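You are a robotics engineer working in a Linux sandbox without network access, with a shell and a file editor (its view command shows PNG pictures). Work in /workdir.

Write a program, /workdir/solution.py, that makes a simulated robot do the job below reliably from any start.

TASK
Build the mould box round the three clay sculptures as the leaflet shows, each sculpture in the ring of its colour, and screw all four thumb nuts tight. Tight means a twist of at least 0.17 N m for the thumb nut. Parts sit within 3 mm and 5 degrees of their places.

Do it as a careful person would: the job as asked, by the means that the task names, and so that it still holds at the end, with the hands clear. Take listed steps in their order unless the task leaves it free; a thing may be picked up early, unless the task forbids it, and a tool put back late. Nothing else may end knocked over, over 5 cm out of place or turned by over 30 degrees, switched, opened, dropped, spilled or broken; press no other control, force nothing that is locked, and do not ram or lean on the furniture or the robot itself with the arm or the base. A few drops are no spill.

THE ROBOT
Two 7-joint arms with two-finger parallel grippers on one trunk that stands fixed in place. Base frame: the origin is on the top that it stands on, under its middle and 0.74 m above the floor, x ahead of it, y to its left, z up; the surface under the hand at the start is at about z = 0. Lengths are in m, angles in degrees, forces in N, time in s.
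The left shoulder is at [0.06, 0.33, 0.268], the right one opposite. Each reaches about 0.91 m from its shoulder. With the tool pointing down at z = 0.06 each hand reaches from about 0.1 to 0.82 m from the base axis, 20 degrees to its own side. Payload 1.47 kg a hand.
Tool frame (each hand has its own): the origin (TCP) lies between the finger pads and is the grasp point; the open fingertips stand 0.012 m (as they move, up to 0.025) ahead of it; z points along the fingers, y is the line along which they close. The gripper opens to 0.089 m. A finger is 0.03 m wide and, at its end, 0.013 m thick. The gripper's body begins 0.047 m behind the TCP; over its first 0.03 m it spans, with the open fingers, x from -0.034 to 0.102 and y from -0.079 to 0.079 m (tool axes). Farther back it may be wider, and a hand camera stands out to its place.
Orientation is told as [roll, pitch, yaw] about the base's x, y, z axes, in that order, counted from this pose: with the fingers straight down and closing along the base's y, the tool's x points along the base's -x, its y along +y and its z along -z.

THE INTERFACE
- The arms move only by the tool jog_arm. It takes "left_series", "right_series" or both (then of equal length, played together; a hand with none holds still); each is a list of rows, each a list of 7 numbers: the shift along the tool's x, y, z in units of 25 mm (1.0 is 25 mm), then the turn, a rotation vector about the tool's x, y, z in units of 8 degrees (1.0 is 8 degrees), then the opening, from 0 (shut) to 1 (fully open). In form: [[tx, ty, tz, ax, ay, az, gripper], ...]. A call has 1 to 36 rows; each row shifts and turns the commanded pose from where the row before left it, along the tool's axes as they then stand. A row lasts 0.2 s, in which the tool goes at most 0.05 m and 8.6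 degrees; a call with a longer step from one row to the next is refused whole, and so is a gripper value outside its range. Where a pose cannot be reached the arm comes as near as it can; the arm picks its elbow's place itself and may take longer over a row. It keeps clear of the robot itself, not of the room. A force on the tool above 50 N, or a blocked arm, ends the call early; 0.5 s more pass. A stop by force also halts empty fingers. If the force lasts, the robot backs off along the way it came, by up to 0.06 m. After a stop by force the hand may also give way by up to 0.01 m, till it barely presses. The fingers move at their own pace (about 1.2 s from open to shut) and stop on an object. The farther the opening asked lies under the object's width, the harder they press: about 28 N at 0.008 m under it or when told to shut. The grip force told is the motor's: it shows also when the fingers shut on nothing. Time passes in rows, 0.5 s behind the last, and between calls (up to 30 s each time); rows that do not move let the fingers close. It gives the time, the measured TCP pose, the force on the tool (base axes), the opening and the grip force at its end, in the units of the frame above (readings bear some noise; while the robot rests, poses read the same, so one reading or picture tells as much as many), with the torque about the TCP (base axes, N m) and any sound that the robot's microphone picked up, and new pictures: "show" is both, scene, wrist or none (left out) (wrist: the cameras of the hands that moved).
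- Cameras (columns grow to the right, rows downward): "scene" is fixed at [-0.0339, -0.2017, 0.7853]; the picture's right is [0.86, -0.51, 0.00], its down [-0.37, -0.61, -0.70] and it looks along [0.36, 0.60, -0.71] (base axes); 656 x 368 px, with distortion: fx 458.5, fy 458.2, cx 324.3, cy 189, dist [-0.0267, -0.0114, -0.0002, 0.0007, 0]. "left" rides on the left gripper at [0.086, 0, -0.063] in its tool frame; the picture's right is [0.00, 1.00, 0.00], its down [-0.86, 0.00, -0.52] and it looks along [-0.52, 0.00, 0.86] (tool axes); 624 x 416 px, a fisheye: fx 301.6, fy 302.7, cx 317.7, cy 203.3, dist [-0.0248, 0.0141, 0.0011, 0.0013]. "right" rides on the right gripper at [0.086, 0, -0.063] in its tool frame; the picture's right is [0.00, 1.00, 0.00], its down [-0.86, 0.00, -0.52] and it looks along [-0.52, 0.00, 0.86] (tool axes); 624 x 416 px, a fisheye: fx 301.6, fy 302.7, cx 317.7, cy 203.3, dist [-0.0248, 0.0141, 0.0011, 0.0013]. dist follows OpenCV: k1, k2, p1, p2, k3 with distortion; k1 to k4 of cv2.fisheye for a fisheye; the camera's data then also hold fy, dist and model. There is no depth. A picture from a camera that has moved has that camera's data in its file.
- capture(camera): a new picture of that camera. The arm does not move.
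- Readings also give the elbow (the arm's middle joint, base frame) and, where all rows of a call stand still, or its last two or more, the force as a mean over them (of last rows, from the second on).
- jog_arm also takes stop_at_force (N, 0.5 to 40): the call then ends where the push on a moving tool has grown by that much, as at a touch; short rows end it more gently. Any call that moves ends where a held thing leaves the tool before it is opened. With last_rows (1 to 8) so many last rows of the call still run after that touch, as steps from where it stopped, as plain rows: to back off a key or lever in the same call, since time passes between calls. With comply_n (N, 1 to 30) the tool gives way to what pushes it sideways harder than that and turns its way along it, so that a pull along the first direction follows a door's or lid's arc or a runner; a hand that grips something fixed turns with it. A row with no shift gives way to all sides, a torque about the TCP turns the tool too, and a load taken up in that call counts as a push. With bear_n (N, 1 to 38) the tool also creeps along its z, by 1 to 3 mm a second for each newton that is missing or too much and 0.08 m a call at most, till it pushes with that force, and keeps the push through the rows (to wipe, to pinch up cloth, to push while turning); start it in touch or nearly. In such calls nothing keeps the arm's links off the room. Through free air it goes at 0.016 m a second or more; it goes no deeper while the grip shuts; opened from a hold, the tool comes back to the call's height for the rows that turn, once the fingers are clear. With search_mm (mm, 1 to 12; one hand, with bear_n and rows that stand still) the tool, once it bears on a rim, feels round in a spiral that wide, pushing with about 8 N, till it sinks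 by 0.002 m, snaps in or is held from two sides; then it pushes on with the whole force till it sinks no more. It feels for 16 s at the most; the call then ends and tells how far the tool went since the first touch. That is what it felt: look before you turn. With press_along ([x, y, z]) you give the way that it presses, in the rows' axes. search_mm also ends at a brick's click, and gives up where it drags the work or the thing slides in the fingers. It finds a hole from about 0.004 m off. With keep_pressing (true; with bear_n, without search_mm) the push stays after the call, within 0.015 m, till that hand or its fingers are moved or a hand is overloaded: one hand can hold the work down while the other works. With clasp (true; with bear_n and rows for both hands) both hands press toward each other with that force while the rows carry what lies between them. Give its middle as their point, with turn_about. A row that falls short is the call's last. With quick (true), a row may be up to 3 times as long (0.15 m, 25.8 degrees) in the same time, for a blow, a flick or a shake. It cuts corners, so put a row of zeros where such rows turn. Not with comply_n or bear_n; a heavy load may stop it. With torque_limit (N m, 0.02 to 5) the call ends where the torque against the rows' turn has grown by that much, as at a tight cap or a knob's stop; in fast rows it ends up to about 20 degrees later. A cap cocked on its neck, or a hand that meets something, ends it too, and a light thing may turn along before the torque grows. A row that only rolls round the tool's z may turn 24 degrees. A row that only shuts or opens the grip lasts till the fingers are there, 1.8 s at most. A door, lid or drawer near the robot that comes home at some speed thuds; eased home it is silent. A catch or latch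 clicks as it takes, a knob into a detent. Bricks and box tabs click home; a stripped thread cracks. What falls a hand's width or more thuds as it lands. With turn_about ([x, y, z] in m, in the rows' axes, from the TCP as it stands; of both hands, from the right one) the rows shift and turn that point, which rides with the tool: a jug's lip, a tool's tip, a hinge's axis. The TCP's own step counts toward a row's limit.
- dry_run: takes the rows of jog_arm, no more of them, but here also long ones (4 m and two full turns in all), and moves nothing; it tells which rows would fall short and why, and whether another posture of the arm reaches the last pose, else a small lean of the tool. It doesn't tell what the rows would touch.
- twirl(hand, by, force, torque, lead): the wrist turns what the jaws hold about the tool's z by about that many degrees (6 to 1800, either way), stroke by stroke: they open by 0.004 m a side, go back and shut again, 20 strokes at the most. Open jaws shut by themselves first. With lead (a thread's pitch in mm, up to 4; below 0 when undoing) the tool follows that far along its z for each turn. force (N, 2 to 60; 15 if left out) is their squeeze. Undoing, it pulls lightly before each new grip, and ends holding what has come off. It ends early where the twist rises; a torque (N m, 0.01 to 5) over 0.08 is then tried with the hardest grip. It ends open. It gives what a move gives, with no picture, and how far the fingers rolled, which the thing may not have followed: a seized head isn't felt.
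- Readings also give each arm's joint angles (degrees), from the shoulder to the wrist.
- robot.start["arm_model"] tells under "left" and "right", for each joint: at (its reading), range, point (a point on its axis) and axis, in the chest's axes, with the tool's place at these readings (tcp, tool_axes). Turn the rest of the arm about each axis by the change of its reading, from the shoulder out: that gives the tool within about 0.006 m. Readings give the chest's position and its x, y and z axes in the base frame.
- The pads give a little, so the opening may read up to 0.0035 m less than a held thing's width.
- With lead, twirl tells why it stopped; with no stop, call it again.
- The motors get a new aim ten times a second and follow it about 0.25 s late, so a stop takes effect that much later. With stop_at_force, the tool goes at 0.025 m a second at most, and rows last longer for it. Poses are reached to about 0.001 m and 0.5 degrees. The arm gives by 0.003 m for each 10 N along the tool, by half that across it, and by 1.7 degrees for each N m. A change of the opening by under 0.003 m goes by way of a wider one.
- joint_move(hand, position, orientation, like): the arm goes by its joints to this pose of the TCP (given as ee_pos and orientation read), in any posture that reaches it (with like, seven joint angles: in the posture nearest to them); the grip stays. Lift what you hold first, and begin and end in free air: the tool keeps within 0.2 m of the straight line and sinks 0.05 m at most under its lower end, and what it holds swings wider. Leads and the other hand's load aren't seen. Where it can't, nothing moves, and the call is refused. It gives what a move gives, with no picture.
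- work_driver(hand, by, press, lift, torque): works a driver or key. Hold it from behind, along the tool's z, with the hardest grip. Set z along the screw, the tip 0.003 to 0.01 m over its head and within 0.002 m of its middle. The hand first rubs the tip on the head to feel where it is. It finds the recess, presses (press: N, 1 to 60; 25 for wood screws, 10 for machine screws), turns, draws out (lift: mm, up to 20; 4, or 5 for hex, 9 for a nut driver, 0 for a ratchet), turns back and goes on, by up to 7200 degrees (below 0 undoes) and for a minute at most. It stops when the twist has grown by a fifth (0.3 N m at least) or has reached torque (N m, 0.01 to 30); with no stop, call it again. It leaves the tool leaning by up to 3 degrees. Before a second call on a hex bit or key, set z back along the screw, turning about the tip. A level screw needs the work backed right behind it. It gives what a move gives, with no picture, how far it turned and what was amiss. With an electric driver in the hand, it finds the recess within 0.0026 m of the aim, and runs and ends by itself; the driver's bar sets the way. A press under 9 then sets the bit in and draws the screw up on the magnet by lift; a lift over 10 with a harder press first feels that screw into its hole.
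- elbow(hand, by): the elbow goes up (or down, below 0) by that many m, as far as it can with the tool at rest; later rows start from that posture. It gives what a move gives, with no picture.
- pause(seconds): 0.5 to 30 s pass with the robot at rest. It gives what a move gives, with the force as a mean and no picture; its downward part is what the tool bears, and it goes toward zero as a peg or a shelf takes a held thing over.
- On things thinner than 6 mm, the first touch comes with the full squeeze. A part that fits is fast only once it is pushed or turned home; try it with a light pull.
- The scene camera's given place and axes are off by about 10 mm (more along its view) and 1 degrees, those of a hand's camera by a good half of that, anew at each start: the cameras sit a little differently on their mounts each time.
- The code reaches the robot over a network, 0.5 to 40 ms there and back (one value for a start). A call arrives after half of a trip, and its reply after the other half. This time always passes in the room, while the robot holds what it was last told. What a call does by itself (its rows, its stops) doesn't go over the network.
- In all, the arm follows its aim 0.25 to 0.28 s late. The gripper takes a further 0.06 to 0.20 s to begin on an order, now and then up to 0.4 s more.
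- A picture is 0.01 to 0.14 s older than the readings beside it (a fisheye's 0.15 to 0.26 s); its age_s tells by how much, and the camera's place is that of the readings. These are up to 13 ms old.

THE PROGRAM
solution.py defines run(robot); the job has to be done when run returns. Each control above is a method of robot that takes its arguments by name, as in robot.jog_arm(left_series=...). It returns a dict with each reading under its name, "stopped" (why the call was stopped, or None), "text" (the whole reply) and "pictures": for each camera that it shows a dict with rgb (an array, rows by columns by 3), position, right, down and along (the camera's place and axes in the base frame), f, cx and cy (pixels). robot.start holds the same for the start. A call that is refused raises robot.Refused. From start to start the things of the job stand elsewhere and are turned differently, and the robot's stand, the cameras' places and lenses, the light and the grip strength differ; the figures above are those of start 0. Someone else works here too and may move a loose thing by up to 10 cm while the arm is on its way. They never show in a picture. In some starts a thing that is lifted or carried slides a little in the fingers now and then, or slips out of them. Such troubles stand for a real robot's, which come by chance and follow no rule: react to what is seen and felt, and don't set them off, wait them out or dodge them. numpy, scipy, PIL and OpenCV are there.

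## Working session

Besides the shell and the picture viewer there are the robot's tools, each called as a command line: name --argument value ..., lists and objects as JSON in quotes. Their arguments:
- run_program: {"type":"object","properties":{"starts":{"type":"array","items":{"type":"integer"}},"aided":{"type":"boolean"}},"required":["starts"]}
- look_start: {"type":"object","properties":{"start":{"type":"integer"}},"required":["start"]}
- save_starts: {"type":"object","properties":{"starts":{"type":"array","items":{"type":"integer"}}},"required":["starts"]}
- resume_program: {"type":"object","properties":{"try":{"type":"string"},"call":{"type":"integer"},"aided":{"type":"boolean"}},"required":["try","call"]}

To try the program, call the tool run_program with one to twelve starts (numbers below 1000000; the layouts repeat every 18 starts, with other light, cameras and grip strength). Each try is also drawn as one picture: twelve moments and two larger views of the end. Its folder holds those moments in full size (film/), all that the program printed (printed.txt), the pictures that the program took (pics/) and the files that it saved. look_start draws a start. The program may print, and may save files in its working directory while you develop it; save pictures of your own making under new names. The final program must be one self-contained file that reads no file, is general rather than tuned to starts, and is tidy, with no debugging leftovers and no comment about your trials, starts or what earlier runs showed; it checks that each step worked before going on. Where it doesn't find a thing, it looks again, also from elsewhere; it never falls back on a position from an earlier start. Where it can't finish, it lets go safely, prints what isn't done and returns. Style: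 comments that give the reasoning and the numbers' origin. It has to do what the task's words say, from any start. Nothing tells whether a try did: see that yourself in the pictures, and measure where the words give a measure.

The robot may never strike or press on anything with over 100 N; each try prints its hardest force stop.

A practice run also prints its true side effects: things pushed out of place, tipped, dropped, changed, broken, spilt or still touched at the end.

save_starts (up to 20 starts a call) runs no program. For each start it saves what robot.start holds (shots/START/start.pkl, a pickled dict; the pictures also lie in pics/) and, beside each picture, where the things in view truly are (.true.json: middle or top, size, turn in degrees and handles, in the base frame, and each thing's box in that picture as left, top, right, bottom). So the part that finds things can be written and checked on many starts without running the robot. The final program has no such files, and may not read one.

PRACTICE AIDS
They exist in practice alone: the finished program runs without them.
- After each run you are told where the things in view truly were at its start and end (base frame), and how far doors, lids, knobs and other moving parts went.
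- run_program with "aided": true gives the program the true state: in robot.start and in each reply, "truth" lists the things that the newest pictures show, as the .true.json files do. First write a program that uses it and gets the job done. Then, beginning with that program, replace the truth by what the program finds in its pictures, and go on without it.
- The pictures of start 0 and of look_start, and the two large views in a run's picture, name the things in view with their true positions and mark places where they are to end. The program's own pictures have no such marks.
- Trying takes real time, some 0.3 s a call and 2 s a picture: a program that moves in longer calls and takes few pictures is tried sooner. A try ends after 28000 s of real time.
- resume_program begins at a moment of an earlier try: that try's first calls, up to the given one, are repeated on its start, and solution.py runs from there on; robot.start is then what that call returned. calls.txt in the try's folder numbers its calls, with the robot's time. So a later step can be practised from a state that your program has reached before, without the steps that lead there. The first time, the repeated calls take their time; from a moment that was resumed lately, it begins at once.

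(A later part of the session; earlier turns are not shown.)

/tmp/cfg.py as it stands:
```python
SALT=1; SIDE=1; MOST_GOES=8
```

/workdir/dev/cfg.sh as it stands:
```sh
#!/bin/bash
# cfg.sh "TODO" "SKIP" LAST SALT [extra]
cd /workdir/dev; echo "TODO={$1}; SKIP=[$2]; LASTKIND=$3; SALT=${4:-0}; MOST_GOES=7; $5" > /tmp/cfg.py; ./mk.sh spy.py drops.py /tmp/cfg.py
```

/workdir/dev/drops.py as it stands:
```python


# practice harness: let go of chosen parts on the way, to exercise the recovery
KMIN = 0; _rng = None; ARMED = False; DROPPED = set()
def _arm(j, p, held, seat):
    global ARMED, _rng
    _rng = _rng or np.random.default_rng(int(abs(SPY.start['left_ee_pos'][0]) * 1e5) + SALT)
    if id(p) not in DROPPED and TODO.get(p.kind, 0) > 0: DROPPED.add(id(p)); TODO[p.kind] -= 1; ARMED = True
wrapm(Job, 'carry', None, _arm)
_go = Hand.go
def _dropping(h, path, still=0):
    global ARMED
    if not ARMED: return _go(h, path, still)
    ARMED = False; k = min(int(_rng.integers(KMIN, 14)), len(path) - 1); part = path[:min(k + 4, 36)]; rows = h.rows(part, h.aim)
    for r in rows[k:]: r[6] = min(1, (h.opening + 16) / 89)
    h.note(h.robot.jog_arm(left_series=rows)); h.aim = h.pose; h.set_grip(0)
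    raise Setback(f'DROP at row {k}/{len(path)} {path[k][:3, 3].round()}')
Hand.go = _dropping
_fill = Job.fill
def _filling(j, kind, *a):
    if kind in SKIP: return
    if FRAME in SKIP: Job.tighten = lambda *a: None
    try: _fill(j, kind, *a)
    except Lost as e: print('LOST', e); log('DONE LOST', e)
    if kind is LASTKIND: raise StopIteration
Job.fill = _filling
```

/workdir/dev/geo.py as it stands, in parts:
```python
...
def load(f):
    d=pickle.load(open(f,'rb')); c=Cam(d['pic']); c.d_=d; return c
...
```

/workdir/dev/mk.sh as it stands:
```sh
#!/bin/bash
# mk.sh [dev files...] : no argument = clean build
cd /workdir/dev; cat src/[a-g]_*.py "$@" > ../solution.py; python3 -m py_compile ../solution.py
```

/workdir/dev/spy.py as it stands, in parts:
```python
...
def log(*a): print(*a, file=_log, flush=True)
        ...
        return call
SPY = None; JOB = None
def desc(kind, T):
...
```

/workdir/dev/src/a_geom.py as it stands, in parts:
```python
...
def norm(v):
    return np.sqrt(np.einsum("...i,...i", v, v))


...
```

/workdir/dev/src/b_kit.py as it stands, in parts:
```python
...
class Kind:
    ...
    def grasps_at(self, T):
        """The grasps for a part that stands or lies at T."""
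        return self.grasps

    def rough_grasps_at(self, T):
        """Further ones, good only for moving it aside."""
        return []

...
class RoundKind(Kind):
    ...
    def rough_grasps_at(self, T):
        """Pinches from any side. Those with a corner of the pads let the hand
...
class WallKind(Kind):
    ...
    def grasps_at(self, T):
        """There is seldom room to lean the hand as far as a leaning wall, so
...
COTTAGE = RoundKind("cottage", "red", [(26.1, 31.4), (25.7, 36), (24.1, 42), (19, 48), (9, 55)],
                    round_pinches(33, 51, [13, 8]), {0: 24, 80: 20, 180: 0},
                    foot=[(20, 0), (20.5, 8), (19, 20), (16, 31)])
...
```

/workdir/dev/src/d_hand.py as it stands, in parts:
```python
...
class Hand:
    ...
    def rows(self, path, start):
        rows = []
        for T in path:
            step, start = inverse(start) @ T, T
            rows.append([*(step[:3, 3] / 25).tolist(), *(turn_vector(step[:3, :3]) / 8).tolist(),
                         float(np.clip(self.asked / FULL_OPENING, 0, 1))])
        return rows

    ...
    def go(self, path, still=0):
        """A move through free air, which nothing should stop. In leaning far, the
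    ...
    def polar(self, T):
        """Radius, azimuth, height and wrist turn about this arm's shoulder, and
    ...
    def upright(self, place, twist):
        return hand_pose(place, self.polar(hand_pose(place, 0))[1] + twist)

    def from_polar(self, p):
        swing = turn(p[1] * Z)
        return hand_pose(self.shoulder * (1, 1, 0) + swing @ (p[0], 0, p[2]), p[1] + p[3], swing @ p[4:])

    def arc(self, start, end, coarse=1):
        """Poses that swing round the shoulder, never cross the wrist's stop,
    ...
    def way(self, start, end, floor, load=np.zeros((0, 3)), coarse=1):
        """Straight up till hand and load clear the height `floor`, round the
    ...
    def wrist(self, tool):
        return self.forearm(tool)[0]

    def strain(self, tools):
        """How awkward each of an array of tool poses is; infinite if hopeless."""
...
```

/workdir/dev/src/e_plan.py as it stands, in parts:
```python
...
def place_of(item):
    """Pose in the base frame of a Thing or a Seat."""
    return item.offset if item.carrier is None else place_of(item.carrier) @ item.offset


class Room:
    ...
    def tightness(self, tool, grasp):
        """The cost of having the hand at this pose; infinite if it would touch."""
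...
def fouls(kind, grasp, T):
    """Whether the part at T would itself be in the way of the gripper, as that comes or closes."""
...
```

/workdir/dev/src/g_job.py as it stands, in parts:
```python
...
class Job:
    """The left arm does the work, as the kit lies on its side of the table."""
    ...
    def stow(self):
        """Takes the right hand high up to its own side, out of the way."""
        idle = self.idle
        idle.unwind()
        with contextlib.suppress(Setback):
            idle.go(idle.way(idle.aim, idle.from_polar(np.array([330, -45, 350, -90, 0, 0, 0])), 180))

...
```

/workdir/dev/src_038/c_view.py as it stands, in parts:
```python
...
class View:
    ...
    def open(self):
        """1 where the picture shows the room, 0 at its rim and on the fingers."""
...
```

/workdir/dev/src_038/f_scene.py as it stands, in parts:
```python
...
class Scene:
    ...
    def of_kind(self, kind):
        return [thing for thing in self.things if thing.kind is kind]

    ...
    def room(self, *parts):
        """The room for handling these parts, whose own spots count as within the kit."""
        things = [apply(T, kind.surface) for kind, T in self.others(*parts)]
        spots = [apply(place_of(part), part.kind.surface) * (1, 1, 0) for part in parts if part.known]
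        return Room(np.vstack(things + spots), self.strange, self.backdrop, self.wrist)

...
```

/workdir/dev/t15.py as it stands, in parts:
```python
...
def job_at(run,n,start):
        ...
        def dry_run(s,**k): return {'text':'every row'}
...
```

View /workdir/runs/041_start116/film.png

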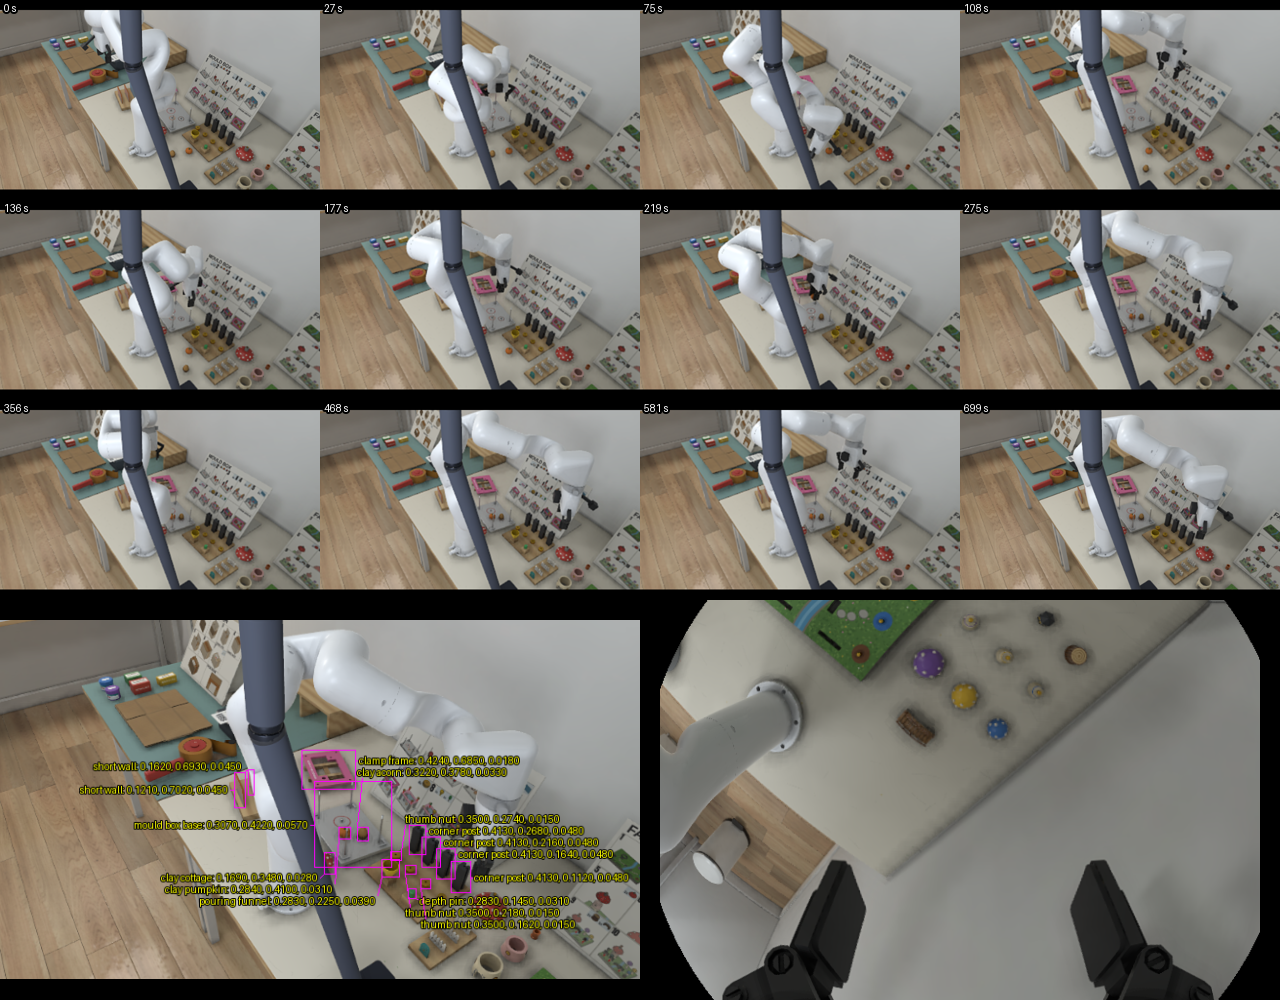

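```bash
cd /workdir/dev; cat > x6.py <<'E'


def _run(robot):
    job = Job(robot); job.stow(); h, r = job.hand, job.idle; raw = robot.r
    def dry(hand, path):
        if len(path) > 36: path = [path[i] for i in np.linspace(0, len(path) - 1, 36).astype(int)]
        return raw.dry_run(**{f"{hand.side}_series": hand.rows(path, hand.aim)})['text'].split('\n')[0]
    def least(z, tw, lean=0, radii=range(190, 69, -5)):
        P = lambda rad: h.from_polar(np.array([rad, 15, z, tw, 0, lean, 0]))
        path = h.arc(h.aim, P(230), 8)[-8:]; n = len(path); t = dry(h, path + [P(rad) for rad in radii])
        if 'fall short' not in t: return 'all'
        k = int(t.split('row ')[1].split(',')[0].split(' ')[0]) - n - 1
        why = t.split(': ')[2].split(';')[0].replace('the arm would meet ', '')[:18] + ('*' if 'another posture' in t else '')
        return f'{radii[k] if k >= 0 else k} {why}'
    h.go(h.way(h.aim, h.from_polar(np.array([260, 15, 250, -180, 0, 0, 0])), 180))
    for z in (40, 80, 130, 160, 200, 240):
        log('z', z, [(tw, least(z, tw)) for tw in (-180, -135, -90, -60, -225, -270)])
    for lean in (5, 10, 20, 30, 40):
        log('lean', lean, [(z, least(z, -180, lean)) for z in (40, 130, 200)])
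    h.go(h.way(h.aim, h.from_polar(np.array([330, 100, 350, -180, 0, 0, 0])), 180))
    for p in [(182, 374, 132), (182, 374, 200), (169, 348, 45), (169, 348, 200), (170, 372, 45), (200, 400, 132), (267, 478, 60), (267, 478, 200)]:
        res = []
        for tw in (-40, -90, -135, -180, -225, -270, -320):
            t = dry(r, r.way(r.aim, r.upright(p, tw), 200, coarse=3)); res.append('ok' if 'fall short' not in t else t.split(': ', 2)[2][:60])
        log('right', p, res)
E
./mk.sh spy.py x6.py
```

```text
(no output)
```

run_program --starts '[116]' --aided true

```text
start 116: the program ran to its end; ended at 19 s after 112 calls; force stops 0; side effects: none; picture: runs/042_start116/film.png
truly, at the start (base frame, m): mould box base middle [0.307, 0.423, 0.057], turned -98.0 degrees; clay cottage middle [0.169, 0.348, 0.028], turned -93.0 degrees; clay pumpkin middle [0.217, 0.186, 0.017], turned -54.0 degrees; clay acorn middle [0.139, 0.214, 0.019], turned -84.0 degrees; corner post middle [0.413, 0.268, 0.048], turned -90.0 degrees; corner post middle [0.413, 0.216, 0.048], turned -90.0 degrees; corner post middle [0.413, 0.164, 0.048], turned -90.0 degrees; corner post middle [0.413, 0.112, 0.048], turned -90.0 degrees; short wall middle [0.121, 0.702, 0.045], turned -103.0 degrees; short wall middle [0.162, 0.693, 0.045], turned -103.0 degrees; long wall middle [0.203, 0.684, 0.045], turned -103.0 degrees; long wall middle [0.244, 0.675, 0.045], turned -103.0 degrees; clamp frame middle [0.424, 0.685, 0.018], turned -110.0 degrees; pouring funnel middle [0.283, 0.225, 0.039], turned -90.0 degrees; depth pin middle [0.283, 0.145, 0.031], turned -90.0 degrees; thumb nut middle [0.35, 0.274, 0.015], turned -90.0 degrees
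truly, at the end (base frame, m): mould box base middle [0.307, 0.423, 0.057], turned -98.0 degrees; clay cottage middle [0.169, 0.348, 0.028], turned -93.0 degrees; clay pumpkin middle [0.217, 0.186, 0.017], turned -54.0 degrees; clay acorn middle [0.139, 0.214, 0.019], turned -84.0 degrees; corner post middle [0.413, 0.268, 0.048], turned -90.0 degrees; corner post middle [0.413, 0.216, 0.048], turned -90.0 degrees; corner post middle [0.413, 0.164, 0.048], turned -90.0 degrees; corner post middle [0.413, 0.112, 0.048], turned -90.0 degrees; short wall middle [0.121, 0.702, 0.045], turned -103.0 degrees; short wall middle [0.162, 0.693, 0.045], turned -103.0 degrees; long wall middle [0.203, 0.684, 0.045], turned -103.0 degrees; long wall middle [0.244, 0.675, 0.045], turned -103.0 degrees; clamp frame middle [0.424, 0.685, 0.018], turned -110.0 degrees; pouring funnel middle [0.283, 0.225, 0.039], turned -90.0 degrees; depth pin middle [0.283, 0.145, 0.031], turned -90.0 degrees; thumb nut middle [0.35, 0.274, 0.015], turned -90.0 degrees
```

```bash
cd /workdir/runs; grep -v "^  #" 042_start116/log.txt | cut -c1-520; python3 - <<'E'
import pickle
d=pickle.load(open('/workdir/shots/0/start.pkl','rb')); print(d['arm_model']['left'])
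E
```

```text
z 40 [(-180, "180 the robot's body"), (-135, "180 the robot's body"), (-90, "180 the robot's body"), (-60, "185 the robot's body"), (-225, "180 the robot's body"), (-270, "180 the robot's body")]
z 80 [(-180, "165 the robot's body"), (-135, "165 the robot's body"), (-90, "170 the robot's body"), (-60, "175 the robot's body"), (-225, "160 the robot's body"), (-270, "160 the robot's body")]
z 130 [(-180, "125 the robot's body"), (-135, "130 the robot's body"), (-90, "145 the robot's body"), (-60, "140 the robot's body"), (-225, "125 the robot's body"), (-270, "145 the robot's body")]
z 160 [(-180, "120 the robot's body"), (-135, "120 the robot's body"), (-90, "140 the robot's body"), (-60, "125 the robot's body"), (-225, "115 the robot's body"), (-270, "140 the robot's body")]
z 200 [(-180, "115 the robot's body"), (-135, "115 the robot's body"), (-90, "135 the robot's body"), (-60, "125 the robot's body"), (-225, "115 the robot's body"), (-270, "135 the robot's body")]
z 240 [(-180, "90 the robot's body"), (-135, "110 the robot's body"), (-90, "135 the robot's body"), (-60, "120 the robot's body"), (-225, "115 the robot's body"), (-270, "135 the robot's body")]
lean 5 [(40, "155 the robot's body"), (130, "110 the robot's body"), (200, "110 the robot's body")]
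lean 10 [(40, "135 the robot's body"), (130, "100 the robot's body"), (200, "95 the robot's body")]
lean 20 [(40, "95 the robot's body"), (130, "80 the robot's body"), (200, "80 the robot's body")]
lean 30 [(40, "85 the robot's body"), (130, "70 the robot's body"), (200, 'all')]
lean 40 [(40, "85 the robot's body"), (130, "70 the robot's body"), (200, 'all')]
right (182, 374, 132) ['the arm would meet the other arm; short by 0.009 m and 1.0 d', 'the arm is stretched; short by 0.078 m and 7.0 degrees; no c', 'the arm would meet the other arm; short by 0.095 m and 5.0 d', 'the arm is stretched; short by 0.083 m and 2.0 degrees; no c', 'the arm is stretched; short by 0.086 m and 0.0 degrees; no c', 'the arm is stretched; short by 0.086 m and 3.0 degrees; no c', 'the arm is stretched; short by 0.089 m and 6.0 degrees; no c']
right (182, 374, 200) ['the arm would meet the other arm; short by 0.009 m and 1.0 d', 'the arm is stretched; short by 0.078 m and 7.0 degrees; no c', 'the arm would meet the other arm; short by 0.095 m and 5.0 d', 'the arm is stretched; short by 0.083 m and 2.0 degrees; no c', 'the arm is stretched; short by 0.086 m and 0.0 degrees; no c', 'the arm is stretched; short by 0.086 m and 3.0 degrees; no c', 'the arm is stretched; short by 0.089 m and 6.0 degrees; no c']
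right (169, 348, 45) ['the arm would meet the other arm; short by 0.132 m and 15.0 ', 'the arm would meet the other arm; short by 0.008 m and 1.0 d', 'the arm would meet the other arm; short by 0.1 m and 6.0 deg', 'the arm would meet the other arm; short by 0.119 m and 3.0 d', 'the arm would meet the other arm; short by 0.086 m and 0.0 d', 'the arm would meet the other arm; short by 0.087 m and 4.0 d', 'the arm would meet the other arm; short by 0.093 m and 6.0 d']
right (169, 348, 200) ['the arm would meet the other arm; short by 0.132 m and 15.0 ', 'the arm would meet the other arm; short by 0.008 m and 1.0 d', 'the arm would meet the other arm; short by 0.1 m and 6.0 deg', 'the arm would meet the other arm; short by 0.119 m and 3.0 d', 'the arm would meet the other arm; short by 0.086 m and 0.0 d', 'the arm would meet the other arm; short by 0.087 m and 4.0 d', 'the arm would meet the other arm; short by 0.093 m and 6.0 d']
right (170, 372, 45) ['the arm would meet the other arm; short by 0.022 m and 2.0 d', 'the arm would meet the other arm; short by 0.103 m and 8.0 d', 'the arm would meet the other arm; short by 0.107 m and 5.0 d', 'the arm would meet the other arm; short by 0.106 m and 3.0 d', 'the arm would meet the other arm; short by 0.077 m and 0.0 d', 'the arm would meet the other arm; short by 0.064 m and 2.0 d', 'the arm would meet the other arm; short by 0.101 m and 6.0 d']
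right (200, 400, 132) ['the arm is stretched; short by 0.082 m and 10.0 degrees; no ', 'the arm is stretched; short by 0.081 m and 6.0 degrees; no c', 'the arm is stretched; short by 0.082 m and 4.0 degrees; no c', 'the arm is stretched; short by 0.081 m and 2.0 degrees; no c', 'the arm is stretched; short by 0.072 m and 0.0 degrees; no c', 'the arm is stretched; short by 0.081 m and 2.0 degrees; no c', 'the arm is stretched; short by 0.082 m and 6.0 degrees; no c']
right (267, 478, 60) ['the arm is stretched; short by 0.09 m and 10.0 degrees; no c', 'the arm is stretched; short by 0.1 m and 8.0 degrees; no cle', 'the arm is stretched; short by 0.1 m and 5.0 degrees; no cle', 'the arm is stretched; short by 0.1 m and 2.0 degrees; no cle', 'the arm is stretched; short by 0.1 m and 1.0 degrees; no cle', 'the arm is stretched; short by 0.1 m and 3.0 degrees; no cle', 'the arm is stretched; short by 0.1 m and 7.0 degrees; no cle']
right (267, 478, 200) ['the arm is stretched; short by 0.09 m and 10.0 degrees; no c', 'the arm is stretched; short by 0.1 m and 8.0 degrees; no cle', 'the arm is stretched; short by 0.1 m and 5.0 degrees; no cle', 'the arm is stretched; short by 0.1 m and 2.0 degrees; no cle', 'the arm is stretched; short by 0.1 m and 1.0 degrees; no cle', 'the arm is stretched; short by 0.1 m and 3.0 degrees; no cle', 'the arm is stretched; short by 0.1 m and 7.0 degrees; no cle']
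{'at': [-40.13, -34.05, 8.49, 120.89, 4.75, 92.87, 147.16], 'range': [[-175.0, 175.0], [-116.0, 118.0], [-175.0, 175.0], [-3.0, 181.0], [-175.0, 175.0], [-95.0, 178.0], [-175.0, 175.0]], 'point': [[0.06, 0.33, 0.0], [0.06, 0.33, 0.0], [-0.0655, 0.2243, 0.2428], [-0.0276, 0.2461, 0.2719], [0.2601, 0.4241, 0.3661], [0.2601, 0.4241, 0.3661], [0.3239, 0.4653, 0.2691]], 'axis': [[0.0, 0.0, -1.0], [-0.6445, 0.7646, 0.0], [0.4282, 0.3609, -0.8285], [-0.5439, 0.8351, 0.0827], [-0.8392, -0.5416, -0.05], [-0.5423, 0.8402, 0.0], [0.0001, 0.0001, 1.0]], 'slides': [False, False, False, False, False, False, False], 'tcp': [0.3239, 0.4653, 0.1193], 'tool_axes': [[-1.0, 0.0, 0.0001], [0.0, 1.0, -0.0001], [-0.0001, -0.0001, -1.0]]}
```

```bash
cd /workdir/dev; cat >> spy.py <<'E'
E
sed -i 's|                    (.STOP . + r\[.stopped.\]|                    "J", np.array(r[side + "_joint angles"]).round().astype(int).tolist() if JOINTS else "",\n&|; s|^SPY = None; JOB = None|SPY = None; JOB = None; JOINTS = False|' spy.py; grep -n JOINTS spy.py | cut -c1-150; ./cfg.sh "" "" COTTAGE 0 "JOINTS=True; MOST_GOES=5"
```

```text
22:                    "J", np.array(r[side + "_joint angles"]).round().astype(int).tolist() if JOINTS else "",
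27:SPY = None; JOB = None; JOINTS = False
```

run_program --starts '[116,117]' --aided true

```text
start 116: the program ran to its end; ended at 386 s after 232 calls; force stops 0; side effects: none; picture: runs/043_start116/film.png
truly, at the start (base frame, m): mould box base middle [0.307, 0.423, 0.057], turned -98.0 degrees; clay cottage middle [0.169, 0.348, 0.028], turned -93.0 degrees; clay pumpkin middle [0.217, 0.186, 0.017], turned -54.0 degrees; clay acorn middle [0.139, 0.214, 0.019], turned -84.0 degrees; corner post middle [0.413, 0.268, 0.048], turned -90.0 degrees; corner post middle [0.413, 0.216, 0.048], turned -90.0 degrees; corner post middle [0.413, 0.164, 0.048], turned -90.0 degrees; corner post middle [0.413, 0.112, 0.048], turned -90.0 degrees; short wall middle [0.121, 0.702, 0.045], turned -103.0 degrees; short wall middle [0.162, 0.693, 0.045], turned -103.0 degrees; long wall middle [0.203, 0.684, 0.045], turned -103.0 degrees; long wall middle [0.244, 0.675, 0.045], turned -103.0 degrees; clamp frame middle [0.424, 0.685, 0.018], turned -110.0 degrees; pouring funnel middle [0.283, 0.225, 0.039], turned -90.0 degrees; depth pin middle [0.283, 0.145, 0.031], turned -90.0 degrees; thumb nut middle [0.35, 0.274, 0.015], turned -90.0 degrees
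truly, at the end (base frame, m): mould box base middle [0.307, 0.423, 0.057], turned -98.0 degrees; clay cottage middle [0.169, 0.348, 0.028], turned -93.0 degrees; clay pumpkin middle [0.285, 0.41, 0.031], turned -78.0 degrees; clay acorn middle [0.322, 0.378, 0.033], turned -79.0 degrees; corner post middle [0.413, 0.268, 0.048], turned -90.0 degrees; corner post middle [0.413, 0.216, 0.048], turned -90.0 degrees; corner post middle [0.413, 0.164, 0.048], turned -90.0 degrees; corner post middle [0.413, 0.112, 0.048], turned -90.0 degrees; short wall middle [0.121, 0.702, 0.045], turned -103.0 degrees; short wall middle [0.162, 0.693, 0.045], turned -103.0 degrees; long wall middle [0.203, 0.684, 0.045], turned -103.0 degrees; clamp frame middle [0.424, 0.685, 0.018], turned -110.0 degrees; pouring funnel middle [0.283, 0.225, 0.039], turned -90.0 degrees; depth pin middle [0.283, 0.145, 0.031], turned -90.0 degrees; thumb nut middle [0.35, 0.274, 0.015], turned -90.0 degrees; thumb nut middle [0.35, 0.218, 0.015], turned -90.0 degrees
cottage: the fingers touched something above the cottage
cottage: out of reach
cottage: no way was found to grip the cottage
cottage: out of reach
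cottage: the fingers touched something above the cottage
LOST the cottage could not be fitted
test over

start 117: the program ran to its end; ended at 576 s after 322 calls; force stops 0; side effects: none; picture: runs/043_start117/film.png
truly, at the start (base frame, m): mould box base middle [0.268, 0.444, 0.057], turned -91.0 degrees; clay cottage middle [0.184, 0.284, 0.028], turned -97.0 degrees; clay pumpkin middle [0.152, 0.169, 0.017], turned -94.0 degrees; clay acorn middle [0.071, 0.192, 0.019], turned -68.0 degrees; corner post middle [0.453, 0.298, 0.048], turned -87.0 degrees; corner post middle [0.456, 0.246, 0.048], turned -87.0 degrees; corner post middle [0.458, 0.194, 0.048], turned -87.0 degrees; corner post middle [0.461, 0.142, 0.048], turned -87.0 degrees; short wall middle [0.125, 0.659, 0.045], turned -72.0 degrees; short wall middle [0.164, 0.672, 0.045], turned -72.0 degrees; long wall middle [0.204, 0.685, 0.045], turned -72.0 degrees; long wall middle [0.244, 0.699, 0.045], turned -72.0 degrees; clamp frame middle [0.374, 0.742, 0.018], turned -96.0 degrees; pouring funnel middle [0.325, 0.248, 0.039], turned -87.0 degrees; depth pin middle [0.33, 0.168, 0.031], turned -87.0 degrees; thumb nut middle [0.389, 0.301, 0.015], turned -87.0 degrees
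truly, at the end (base frame, m): mould box base middle [0.268, 0.444, 0.057], turned -91.0 degrees; clay cottage middle [0.271, 0.482, 0.042], turned -141.0 degrees; clay pumpkin middle [0.248, 0.428, 0.031], turned -37.0 degrees; clay acorn middle [0.289, 0.402, 0.033], turned 52.0 degrees; corner post middle [0.453, 0.298, 0.048], turned -87.0 degrees; corner post middle [0.456, 0.246, 0.048], turned -87.0 degrees; corner post middle [0.458, 0.194, 0.048], turned -87.0 degrees; corner post middle [0.461, 0.142, 0.048], turned -87.0 degrees; short wall middle [0.125, 0.659, 0.045], turned -72.0 degrees; short wall middle [0.164, 0.672, 0.045], turned -72.0 degrees; long wall middle [0.204, 0.685, 0.045], turned -72.0 degrees; long wall middle [0.244, 0.699, 0.045], turned -72.0 degrees; clamp frame middle [0.374, 0.742, 0.018], turned -96.0 degrees; pouring funnel middle [0.325, 0.248, 0.039], turned -87.0 degrees; depth pin middle [0.33, 0.168, 0.031], turned -87.0 degrees; thumb nut middle [0.389, 0.301, 0.015], turned -87.0 degrees
acorn: the grip on the acorn is 0 mm wide
acorn: out of reach
test over
```

```bash
cd /workdir/runs; f(){ sed -E 's/ +/ /g; s/\[ /[/g; s/ T-?[0-9.]+ w/ w/; s/left hand out of reach, approached as far as the arm can/OOR/; s/jog_a //'; }; awk '/^PLAN (cottage|shoves)/{c=1} /^SETBACK/{if(c)print; c=0} c' 043_start116/log.txt | grep -vE "capture|^(refit|confirm)" | f | cut -c1-210 | head -70; echo ======; awk '/^PLAN (acorn|shoves)/{c=1} /^SETBACK/{if(c)print; c=0} /^DONE/{c=0} c' 043_start117/log.txt | grep -vE "capture|^(confirm)|miss" | f | cut -c1-210 | head -60
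```

```text
PLAN cottage cost 41.0 REST tilt 0 51 67 [114. 10. 42. -159. -8. 21. 0.] [135. 66. 42. -186. 2. 22. 0.]
 #141 247s L9 p[170.4 350.2 133.7] o[-0.2 -22.5 -148.8] F[-0.6 0.4 1. ] w66.8 J [-13, -54, -7, 172, 0, 84, 15] 
 #142 248s elbow hand=left by=0.3 p[170.5 350.3 133.8] o[-0.2 -22.5 -148.9] F[0.3 0. 0.1] w66.8 J [-13, -54, -7, 172, 0, 84, 15] {'OOR': 'row 1'}
 #144 253s L11 stop_a=7.0 p[171.9 348.6 52.5] o[-0.2 -22.4 -148.9] F[0.2 -1.1 -0.1] w66.8 J [-12, -38, -8, 180, 0, 60, 13] STOP row 11 : force 
SETBACK the fingers touched something above the cottage
PLAN cottage cost 33.3 REST tilt 0 51 67 [115. 8. 42. -203. 9. 21. 0.] [137. -72. 42. -183. 1. 22. 0.]
 #163 280s L9 p[214.2 342.2 167.6] o[-0.4 -21.1 163.2] F[-0.4 -0.1 -0.6] w66.7 J [4, -46, 0, 162, -5, 84, -12] 
 #164 281s elbow hand=left by=0.3 p[214.8 341.8 167.9] o[-0.5 -21.2 163.1] F[-0.3 0.1 0.6] w66.7 J [4, -45, 0, 162, -5, 84, -12] {'OOR': 'row 1'}
 #165 282s L2 p[172.5 346.4 133.7] o[0.3 -22.5 165. ] F[-0.2 -0.3 -0.2] w66.7 J [2, -54, -1, 172, -5, 84, -11] 
 #166 282s elbow hand=left by=0.3 p[172.8 346.3 133.9] o[0.2 -22.4 164.9] F[0.3 0.5 0.4] w66.7 J [3, -54, -1, 172, -5, 84, -11] {'OOR': 'row 1'}
 #168 284s L11 stop_a=7.0 p[171.8 347.1 103.8] o[0.3 -22.5 164.9] F[0.2 -0.3 0.2] w66.7 J [2, -50, -1, 176, -6, 77, -11] {'OOR': "row 5 (row 5: the arm would meet the robot's body; short by 0.007 m and 0.0 degr
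SETBACK out of reach
PLAN shoves 0 0 [] 10
 #187 325s L5 p[339.7 48.6 276. ] o[-0.1 0. 135. ] F[-0.2 -0. 0.1] w88.7 J [22, -17, 21, 125, 6, 71, -5] 
 #190 328s L12 p[456.4 362.4 277.5] o[-0.1 0.1 -175. ] F[-0.1 0.3 -0.3] w88.7 J [-2, -15, -2, 125, -1, 71, 1] 
 #193 331s L12 p[283. 653.6 278.6] o[-0.1 0. -124.9] F[-0.2 0.2 0.3] w88.7 J [-27, -18, -25, 125, -8, 72, 7] 
HUNT True ['0.37/163', '0.45/165', '0.27/189', '0.25/191'] cottage [169.6 347.6 27.5] yaw 0.0 tilt 0.0 | err [0.6 -0.4 -0.5] yaw -93.0 tilt 0
 #195 dry left hand would fall short: row 5 (row 5: the arm would meet the robot's body; short by 0.015 m and 5.0 degrees; no clear posture reaches the last pose from here; it does with the tool turned by [-12.
 #196 dry left hand would fall short: row 3 (row 3: the arm would meet the robot's body; short by 0.031 m and 6.0 degrees; no clear posture reaches the last pose from here)
 #197 dry left hand would fall short: row 3 (row 3: the arm would meet the robot's body; short by 0.032 m and 0.0 degrees; no clear posture reaches the last pose from here)
 #198 dry left hand would fall short: row 3 (row 3: the arm would meet the robot's body; short by 0.017 m and 3.0 degrees; no clear posture reaches the last pose from here; it does with the tool turned by [-19.
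HUNT True ['0.37/163', '0.45/165', '0.27/189', '0.25/191'] cottage [169.6 347.6 27.5] yaw 0.0 tilt 0.0 | err [0.6 -0.4 -0.5] yaw -93.0 tilt 0
PLAN cottage cost 33.3 REST tilt 0 51 67 [114. 8. 42. -203. 9. 21. 0.] [182. -73. 42. -182. 1. 22. 0.]
 #200 343s L9 p[211.1 360.8 161.8] o[-1.2 -20.8 169.7] F[-0.3 -0.6 0.1] w66.9 J [-1, -46, -2, 164, -7, 82, -10] 
 #201 344s elbow hand=left by=0.3 p[211.5 361.2 162.2] o[-0.9 -20.8 169.9] F[1.4 0.1 0.9] w66.9 J [-1, -46, -2, 164, -7, 82, -10] {'OOR': 'row 1'}
 #202 344s L2 p[169.7 348.5 130. ] o[-0.1 -22.5 164.9] F[0. 0.3 0.6] w66.9 J [3, -54, -1, 173, -6, 84, -11] 
 #203 345s elbow hand=left by=0.3 p[169.9 348.6 130.1] o[-0.1 -22.4 165. ] F[-0.3 0.3 0.9] w66.9 J [3, -54, -1, 173, -6, 84, -11] {'OOR': 'row 1'}
 #205 347s L11 stop_a=7.0 p[170.2 347.8 105.3] o[-0.1 -22.5 165. ] F[-0.5 -0.3 -0.1] w66.9 J [2, -51, -1, 176, -6, 77, -11] {'OOR': "row 5 (row 5: the arm would meet the robot's body; short by 0.009 m and 0.0 d
SETBACK out of reach
PLAN cottage cost 32.1 REST tilt 0 51 67 [114. 10. 42. -160. -8. 21. 0.] [140. 83. 42. -173. -3. 22. 0.]
 #224 376s L10 p[213. 345.3 166.9] o[0.5 -21.2 -154.7] F[-0.2 0.8 -0.1] w66.8 J [-8, -46, -4, 163, 2, 83, 14] 
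 #225 376s elbow hand=left by=0.3 p[214.1 344.9 167.4] o[0.3 -21.3 -154.9] F[-0.1 0. -0.6] w66.8 J [-8, -45, -4, 162, 2, 83, 14] {'OOR': 'row 1'}
 #226 377s L2 p[171.2 349.7 133.5] o[0. -22.4 -149.9] F[0.4 0.3 -0.2] w66.8 J [-13, -54, -6, 172, 0, 84, 14] 
 #227 378s elbow hand=left by=0.3 p[171.4 349.6 133.7] o[0. -22.3 -150. ] F[0.3 -1.3 0. ] w66.8 J [-13, -54, -6, 172, 0, 84, 14] {'OOR': 'row 1'}
 #229 382s L11 stop_a=7.0 p[169.9 349.6 50.2] o[-0.1 -22.5 -150. ] F[-0.2 0. 0.4] w66.8 J [-13, -38, -8, 180, 0, 59, 12] 
 miss [-1.9 0.4 -0.5] [0.1 0. -0. ]
 #230 384s L3 stop_a=7.0 p[170.9 348.4 49.6] o[-0.1 -22.4 -150. ] F[-0.2 -0.3 -0.1] w66.8 J [-12, -37, -8, 180, 0, 59, 12] STOP row 3 : force 
SETBACK the fingers touched something above the cottage
======
PLAN acorn cost 30.0 REST tilt 0 27.5 44 [144. -85. 33. -171. -2. 15. 0.] [174. 70. 33. -205. 6. 14. 0.]
 #26 66s L33 p[71.3 186.4 131.2] o[0.1 -14.9 103.5] F[-0.2 -0.3 -0.4] w43.4 J [37, -71, 45, 169, 36, 91, -31] 
refit True 0.97/67 acorn [70.8 192.6 19.1] yaw -1.5 tilt 0.0 | err [-0.2 0.6 0.1] yaw -68.0 tilt 0
 #28 72s L12 stop_a=7.0 p[71.6 188.1 43. ] o[0.1 -14.9 103.5] F[-0.1 -0.3 0.5] w43.4 J [70, -37, 19, 180, 17, 51, -5] 
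 #29 73s L3 stop_a=7.0 p[71.5 186.9 39.3] o[0.1 -14.9 103.5] F[-1.1 -0.4 -0.3] w43.4 J [70, -35, 20, 180, 18, 50, -5] 
 #30 74s L4 stop_a=7.0 p[72.3 187.5 32.5] o[0.1 -14.9 103.5] F[0.9 -0.3 -0.9] w43.4 J [70, -33, 20, 180, 18, 47, -5] 
 #31 76s L1 p[72.3 187.5 32.5] o[0.1 -14.9 103.5] F[-0. 0. 0.1] w27.5 J [70, -33, 20, 180, 18, 47, -5] 
 #32 77s L2 stop_a=14.0 p[72.8 189.2 52.5] o[0.1 -14.9 103.5] F[-0.2 0.3 0.7] w27.5 J [70, -40, 19, 180, 17, 55, -5] 
 #34 83s L29 p[208.9 487.6 182.9] o[-0.1 -14. -163.5] F[0.3 0.5 0.7] w27.5 J [-2, -47, -34, 155, -26, 83, 0] 
 #35 86s L10 p[72.2 539.8 177.6] o[0. -14.7 -134.8] F[-0.3 -0.1 -0.2] w27.5 J [-26, -57, -44, 156, -36, 91, 2] 
 #38 88s L8 p[119.8 492.8 180.4] o[0. -14.8 -134.8] F[-0.3 -0.4 -0.5] w27.5 J [-22, -60, -35, 160, -28, 91, 11] 
held ['0.83/69', '0.87/70', '0.84/70', '0.84/70', '0.87/70'] moved [-0.8 -0.1 0.2] [-0. -1.9 0. ] acorn [115.9 489. 167. ] yaw 120.2 tilt 1.8 | err [-0.1 -0. -0. ] yaw 53.0 tilt 0
 #40 95s L16 stop_a=7.0 p[119.3 491.9 42.7] o[0. -12.7 -134.9] F[-1. -0.2 0. ] w27.5 J [-24, -42, -55, 174, -46, 57, 13] 
 #41 96s L3 stop_a=7.0 p[122.6 492.9 41.2] o[0. -12.7 -134.9] F[-0.7 -0.6 0.4] w27.5 J [-22, -40, -56, 174, -46, 56, 13] 
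 #42 97s L3 stop_a=7.0 p[119.2 492.8 38.3] o[0. -12.7 -134.9] F[-0.2 0.6 -0.4] w27.5 J [-23, -40, -56, 174, -47, 56, 13] 
 #43 98s L3 stop_a=7.0 p[120.7 492.1 36.5] o[0. -12.7 -134.9] F[0.4 0.1 0.5] w27.5 J [-23, -39, -56, 175, -47, 55, 13] 
 #44 100s L9 stop_a=4 p[121.7 491.9 32.8] o[0. -12.7 -134.9] F[-1.3 -0.2 0.2] w27.5 J [-22, -38, -58, 174, -48, 54, 14] STOP row 5 : force 
INSERTED acorn True [1.1 -0.6 0.6]
 #45 101s L1 p[121.3 490.9 32.8] o[0. -12.7 -134.9] F[-0. 0. 0.2] w43.2 J [-22, -38, -57, 175, -48, 54, 14] 
 #46 102s L5 p[120.1 495.2 156.5] o[-0.1 -12.4 -134.9] F[-0.2 0.5 0.5] w43.2 J [-24, -61, -37, 164, -31, 86, 11] 
 #48 105s L10 p[289.3 656.4 277.5] o[-0.1 -0.1 -124.9] F[0.3 0.6 0.2] w88.9 J [-4, -22, -44, 124, -16, 73, 14] 
 #51 108s L12 p[454.8 362.7 280.4] o[0.1 -0.2 -174.9] F[0.3 -0.4 0.1] w88.9 J [21, -17, -23, 124, -7, 72, 6] 
 #54 111s L12 p[339. 47.4 280.5] o[0.3 0.1 135. ] F[-0.3 -0.1 0.1] w88.9 J [46, -16, -1, 124, 0, 71, 0] 
refit True 0.96/774 base [268.3 444.3 57. ] yaw -91.1 tilt 0.0 | err [0.3 0.3 0. ] yaw -91.0 tilt 0
refit True 0.77/1506 tray [392. 217.2 15. ] yaw -87.0 tilt 0.0
refit True 0.86/555 rack [184.5 678.8 10. ] yaw -71.7 tilt 0.0
refit True 0.79/670 trestle [374. 742.5 7. ] yaw -95.6 tilt 0.0
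refit True 0.97/67 pumpkin [152.6 168.6 16.7] yaw 4.3 tilt 0.0 | err [0.6 -0.4 -0.3] yaw -94.0 tilt 0
refit True 0.82/164 cottage [184.3 284. 27.5] yaw -2.1 tilt 0.0 | err [0.3 0. -0.5] yaw -97.0 tilt 0
HUNT True ['0.58/78', '0.50/78', '0.50/77', '0.61/77'] acorn [118.3 488. 18.6] yaw 0.0 tilt 0.0 | err [-0.7 0. -0.4] yaw 53.0 tilt 0
 #57 121s L19 p[100.3 499.2 156.8] o[0.1 -0.1 154.8] F[-0.5 -0.4 -0.1] w88.9 J [-27, -87, -42, 171, -42, 94, -59] 
 #60 124s L14 p[108.3 471.4 158.7] o[0.1 -0.2 -125.2] F[-0.1 -0.5 0. ] w88.9 J [-42, -85, -27, 175, -26, 89, 11] 
 #63 128s L14 p[130.8 473.8 154.8] o[-0.1 0. -45.2] F[-0. -0.4 -0.2] w88.9 J [-53, -75, -11, 176, -11, 78, 81] 
 #66 131s L14 p[133.1 500.6 155.9] o[0. 0.2 34.7] F[0. -0.5 0. ] w88.9 J [-70, -63, 4, 173, 3, 70, 145] 
refit True 0.94/1956 base [268.3 444.5 57. ] yaw -90.9 tilt 0.0 | err [0.3 0.5 0. ] yaw -91.0 tilt 0
refit True 0.80/2023 tray [392.1 217.2 15. ] yaw -86.9 tilt 0.0
refit True 0.79/1214 rack [183.9 679. 10. ] yaw -71.6 tilt 0.0
refit True 0.82/967 trestle [374.1 742.8 7. ] yaw -95.5 tilt 0.0
refit True 0.94/306 acorn [118.5 488.1 18.6] yaw -0.1 tilt 0.0 | err [-0.5 0.1 -0.4] yaw 53.0 tilt 0
refit True 0.97/67 pumpkin [152.6 168.5 16.7] yaw 4.3 tilt 0.0 | err [0.6 -0.5 -0.3] yaw -94.0 tilt 0
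refit True 0.79/305 cottage [184.9 284.2 27.5] yaw -2.3 tilt 0.0 | err [0.9 0.2 -0.5] yaw -97.0 tilt 0
HUNT True ['0.29/249', '0.29/251', '0.28/249', '0.38/326'] acorn [118.5 488.1 18.6] yaw 0.0 tilt 0.0 | err [-0.5 0.1 -0.4] yaw 53.0 tilt 0
PLAN acorn cost 13.4 goal 27.5 44 [174. 69. 33. -204. 6. 14. 0.] [241. 19. 47. -95. -15. 1. 0.]
 #69 144s L27 p[121.7 492.3 132.9] o[-0.1 -15.2 -134.9] F[-0.1 0.2 -0.5] w44.0 J [-33, -50, -31, 167, -26, 77, 4] 
refit True 0.91/66 acorn [118.1 487.7 18.6] yaw 0.0 tilt 0.0 | err [-0.9 -0.3 -0.4] yaw 53.0 tilt 0
 #71 149s L12 stop_a=7.0 p[120.7 491.3 41. ] o[-0.1 -15.2 -134.9] F[-0.6 -0.6 -0.2] w44.0 J [-32, -31, -41, 174, -33, 51, 5] 
 #72 150s L3 stop_a=7.0 p[122.6 491.5 39.3] o[-0.1 -15.2 -134.9] F[-0.2 -0.1 0. ] w44.0 J [-32, -30, -41, 174, -33, 50, 5] 
 #73 151s L4 stop_a=7.0 p[122.4 491. 32.9] o[-0.1 -15.2 -134.9] F[0. 0. 0.4] w44.0 J [-31, -28, -42, 174, -33, 48, 5] 
 #74 152s L1 p[122.5 491.2 32.9] o[-0.1 -15.2 -134.9] F[-0.1 0. -0. ] w0.0 J [-31, -28, -42, 174, -33, 48, 5] 
SETBACK the grip on the acorn is 0 mm wide
PLAN acorn cost 12.2 goal 27.5 44 [216. 89. 30. -179. -0. 7. 0.] [239. 18. 45. -49. -6. -5. 0.]
 #99 197s L17 p[62.2 547.2 131.8] o[-0.2 -7.5 -90. ] F[-0.2 0.1 -0.1] w44.4 J [-67, -43, -23, 166, -17, 64, 15] 
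refit True 0.92/65 acorn [62.5 542.7 18.6] yaw -0.0 tilt 0.0 | err [-0.5 -0.3 -0.4] yaw 52.0 tilt 0
 #101 201s L12 stop_a=7.0 p[62.3 545.2 38.3] o[-0.2 -7.6 -90. ] F[-0.9 0.1 0.4] w44.4 J [-66, -23, -30, 173, -20, 37, 14] 
 #102 203s L4 stop_a=7.0 p[63.3 545.8 31.5] o[-0.2 -7.5 -90. ] F[0.3 0. -0.2] w44.4 J [-65, -21, -30, 173, -19, 34, 14] 
 #103 204s L2 stop_a=7.0 p[62.8 545.2 30.3] o[-0.1 -7.5 -90. ] F[0.1 -0.2 1.1] w44.4 J [-65, -20, -30, 173, -19, 34, 14] 
 #104 205s L1 p[62.8 545.3 30.3] o[-0.1 -7.5 -90. ] F[-0. -0. -0.] w26.6 J [-65, -20, -30, 173, -19, 34, 14] 
 #105 206s L3 stop_a=14.0 p[63.4 546.6 50.4] o[-0.2 -7.5 -90. ] F[0.3 0.7 -0.7] w26.6 J [-66, -26, -29, 172, -20, 41, 14] 
 #107 212s L24 p[327. 464.4 176.7] o[-0.1 -7.6 -31.1] F[0.4 -0.2 -0. ] w26.6 J [-52, -36, 20, 157, 23, 57, 101] 
 #110 214s L7 p[287.3 405.3 179.3] o[-0.1 -7.6 -31.1] F[-0.2 -0.2 -0.3] w26.6 J [-46, -55, 21, 165, 26, 67, 105] 
```

```bash
cd /workdir/dev; ./mk.sh; cat > t29.py <<'E'
from t15 import *
run='043_start116'; n=143
j=job_at(run,n,116); sc=j.scene; part=sc.of_kind(COTTAGE)[0]; T=place_of(part); room=sc.room(part); h=j.hand
rows=[]
for tag,gs in (('main',COTTAGE.grasps_at(T)),('rough',COTTAGE.rough_grasps_at(T))):
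  for g in gs:
    P=T@g.entry; s=h.strain(P)
    if np.isfinite(s):
        t=room.tightness(P,g)
        if np.isfinite(t): rows.append((round(float(s+t+g.cost),1),tag,round(float(s),1),round(t,1),h.polar(P).round(),round(norm(h.wrist(P)-h.shoulder)),fouls(COTTAGE,g,T)))
rows.sort(key=lambda r:r[0]); print(len(rows))
for tag in ('main','rough'):
  print(tag,sum(r[1]==tag for r in rows))
  for r in [r for r in rows if r[1]==tag and (tag=='main' or r[5]>158)][:22]: print(r)
E
python3 t29.py
```

```text
15
main 3
(27.9, 'main', 7.6, np.float64(20.3), array([ 114.,   10.,   42., -159.,   -8.,   21.,    0.]), 138, False)
(28.0, 'main', 7.7, np.float64(20.3), array([ 114.,    8.,   42., -202.,    9.,   21.,    0.]), 138, False)
(28.3, 'main', 7.2, np.float64(20.1), array([ 116.,    8.,   46., -202.,    8.,   21.,    0.]), 141, False)
rough 12
```

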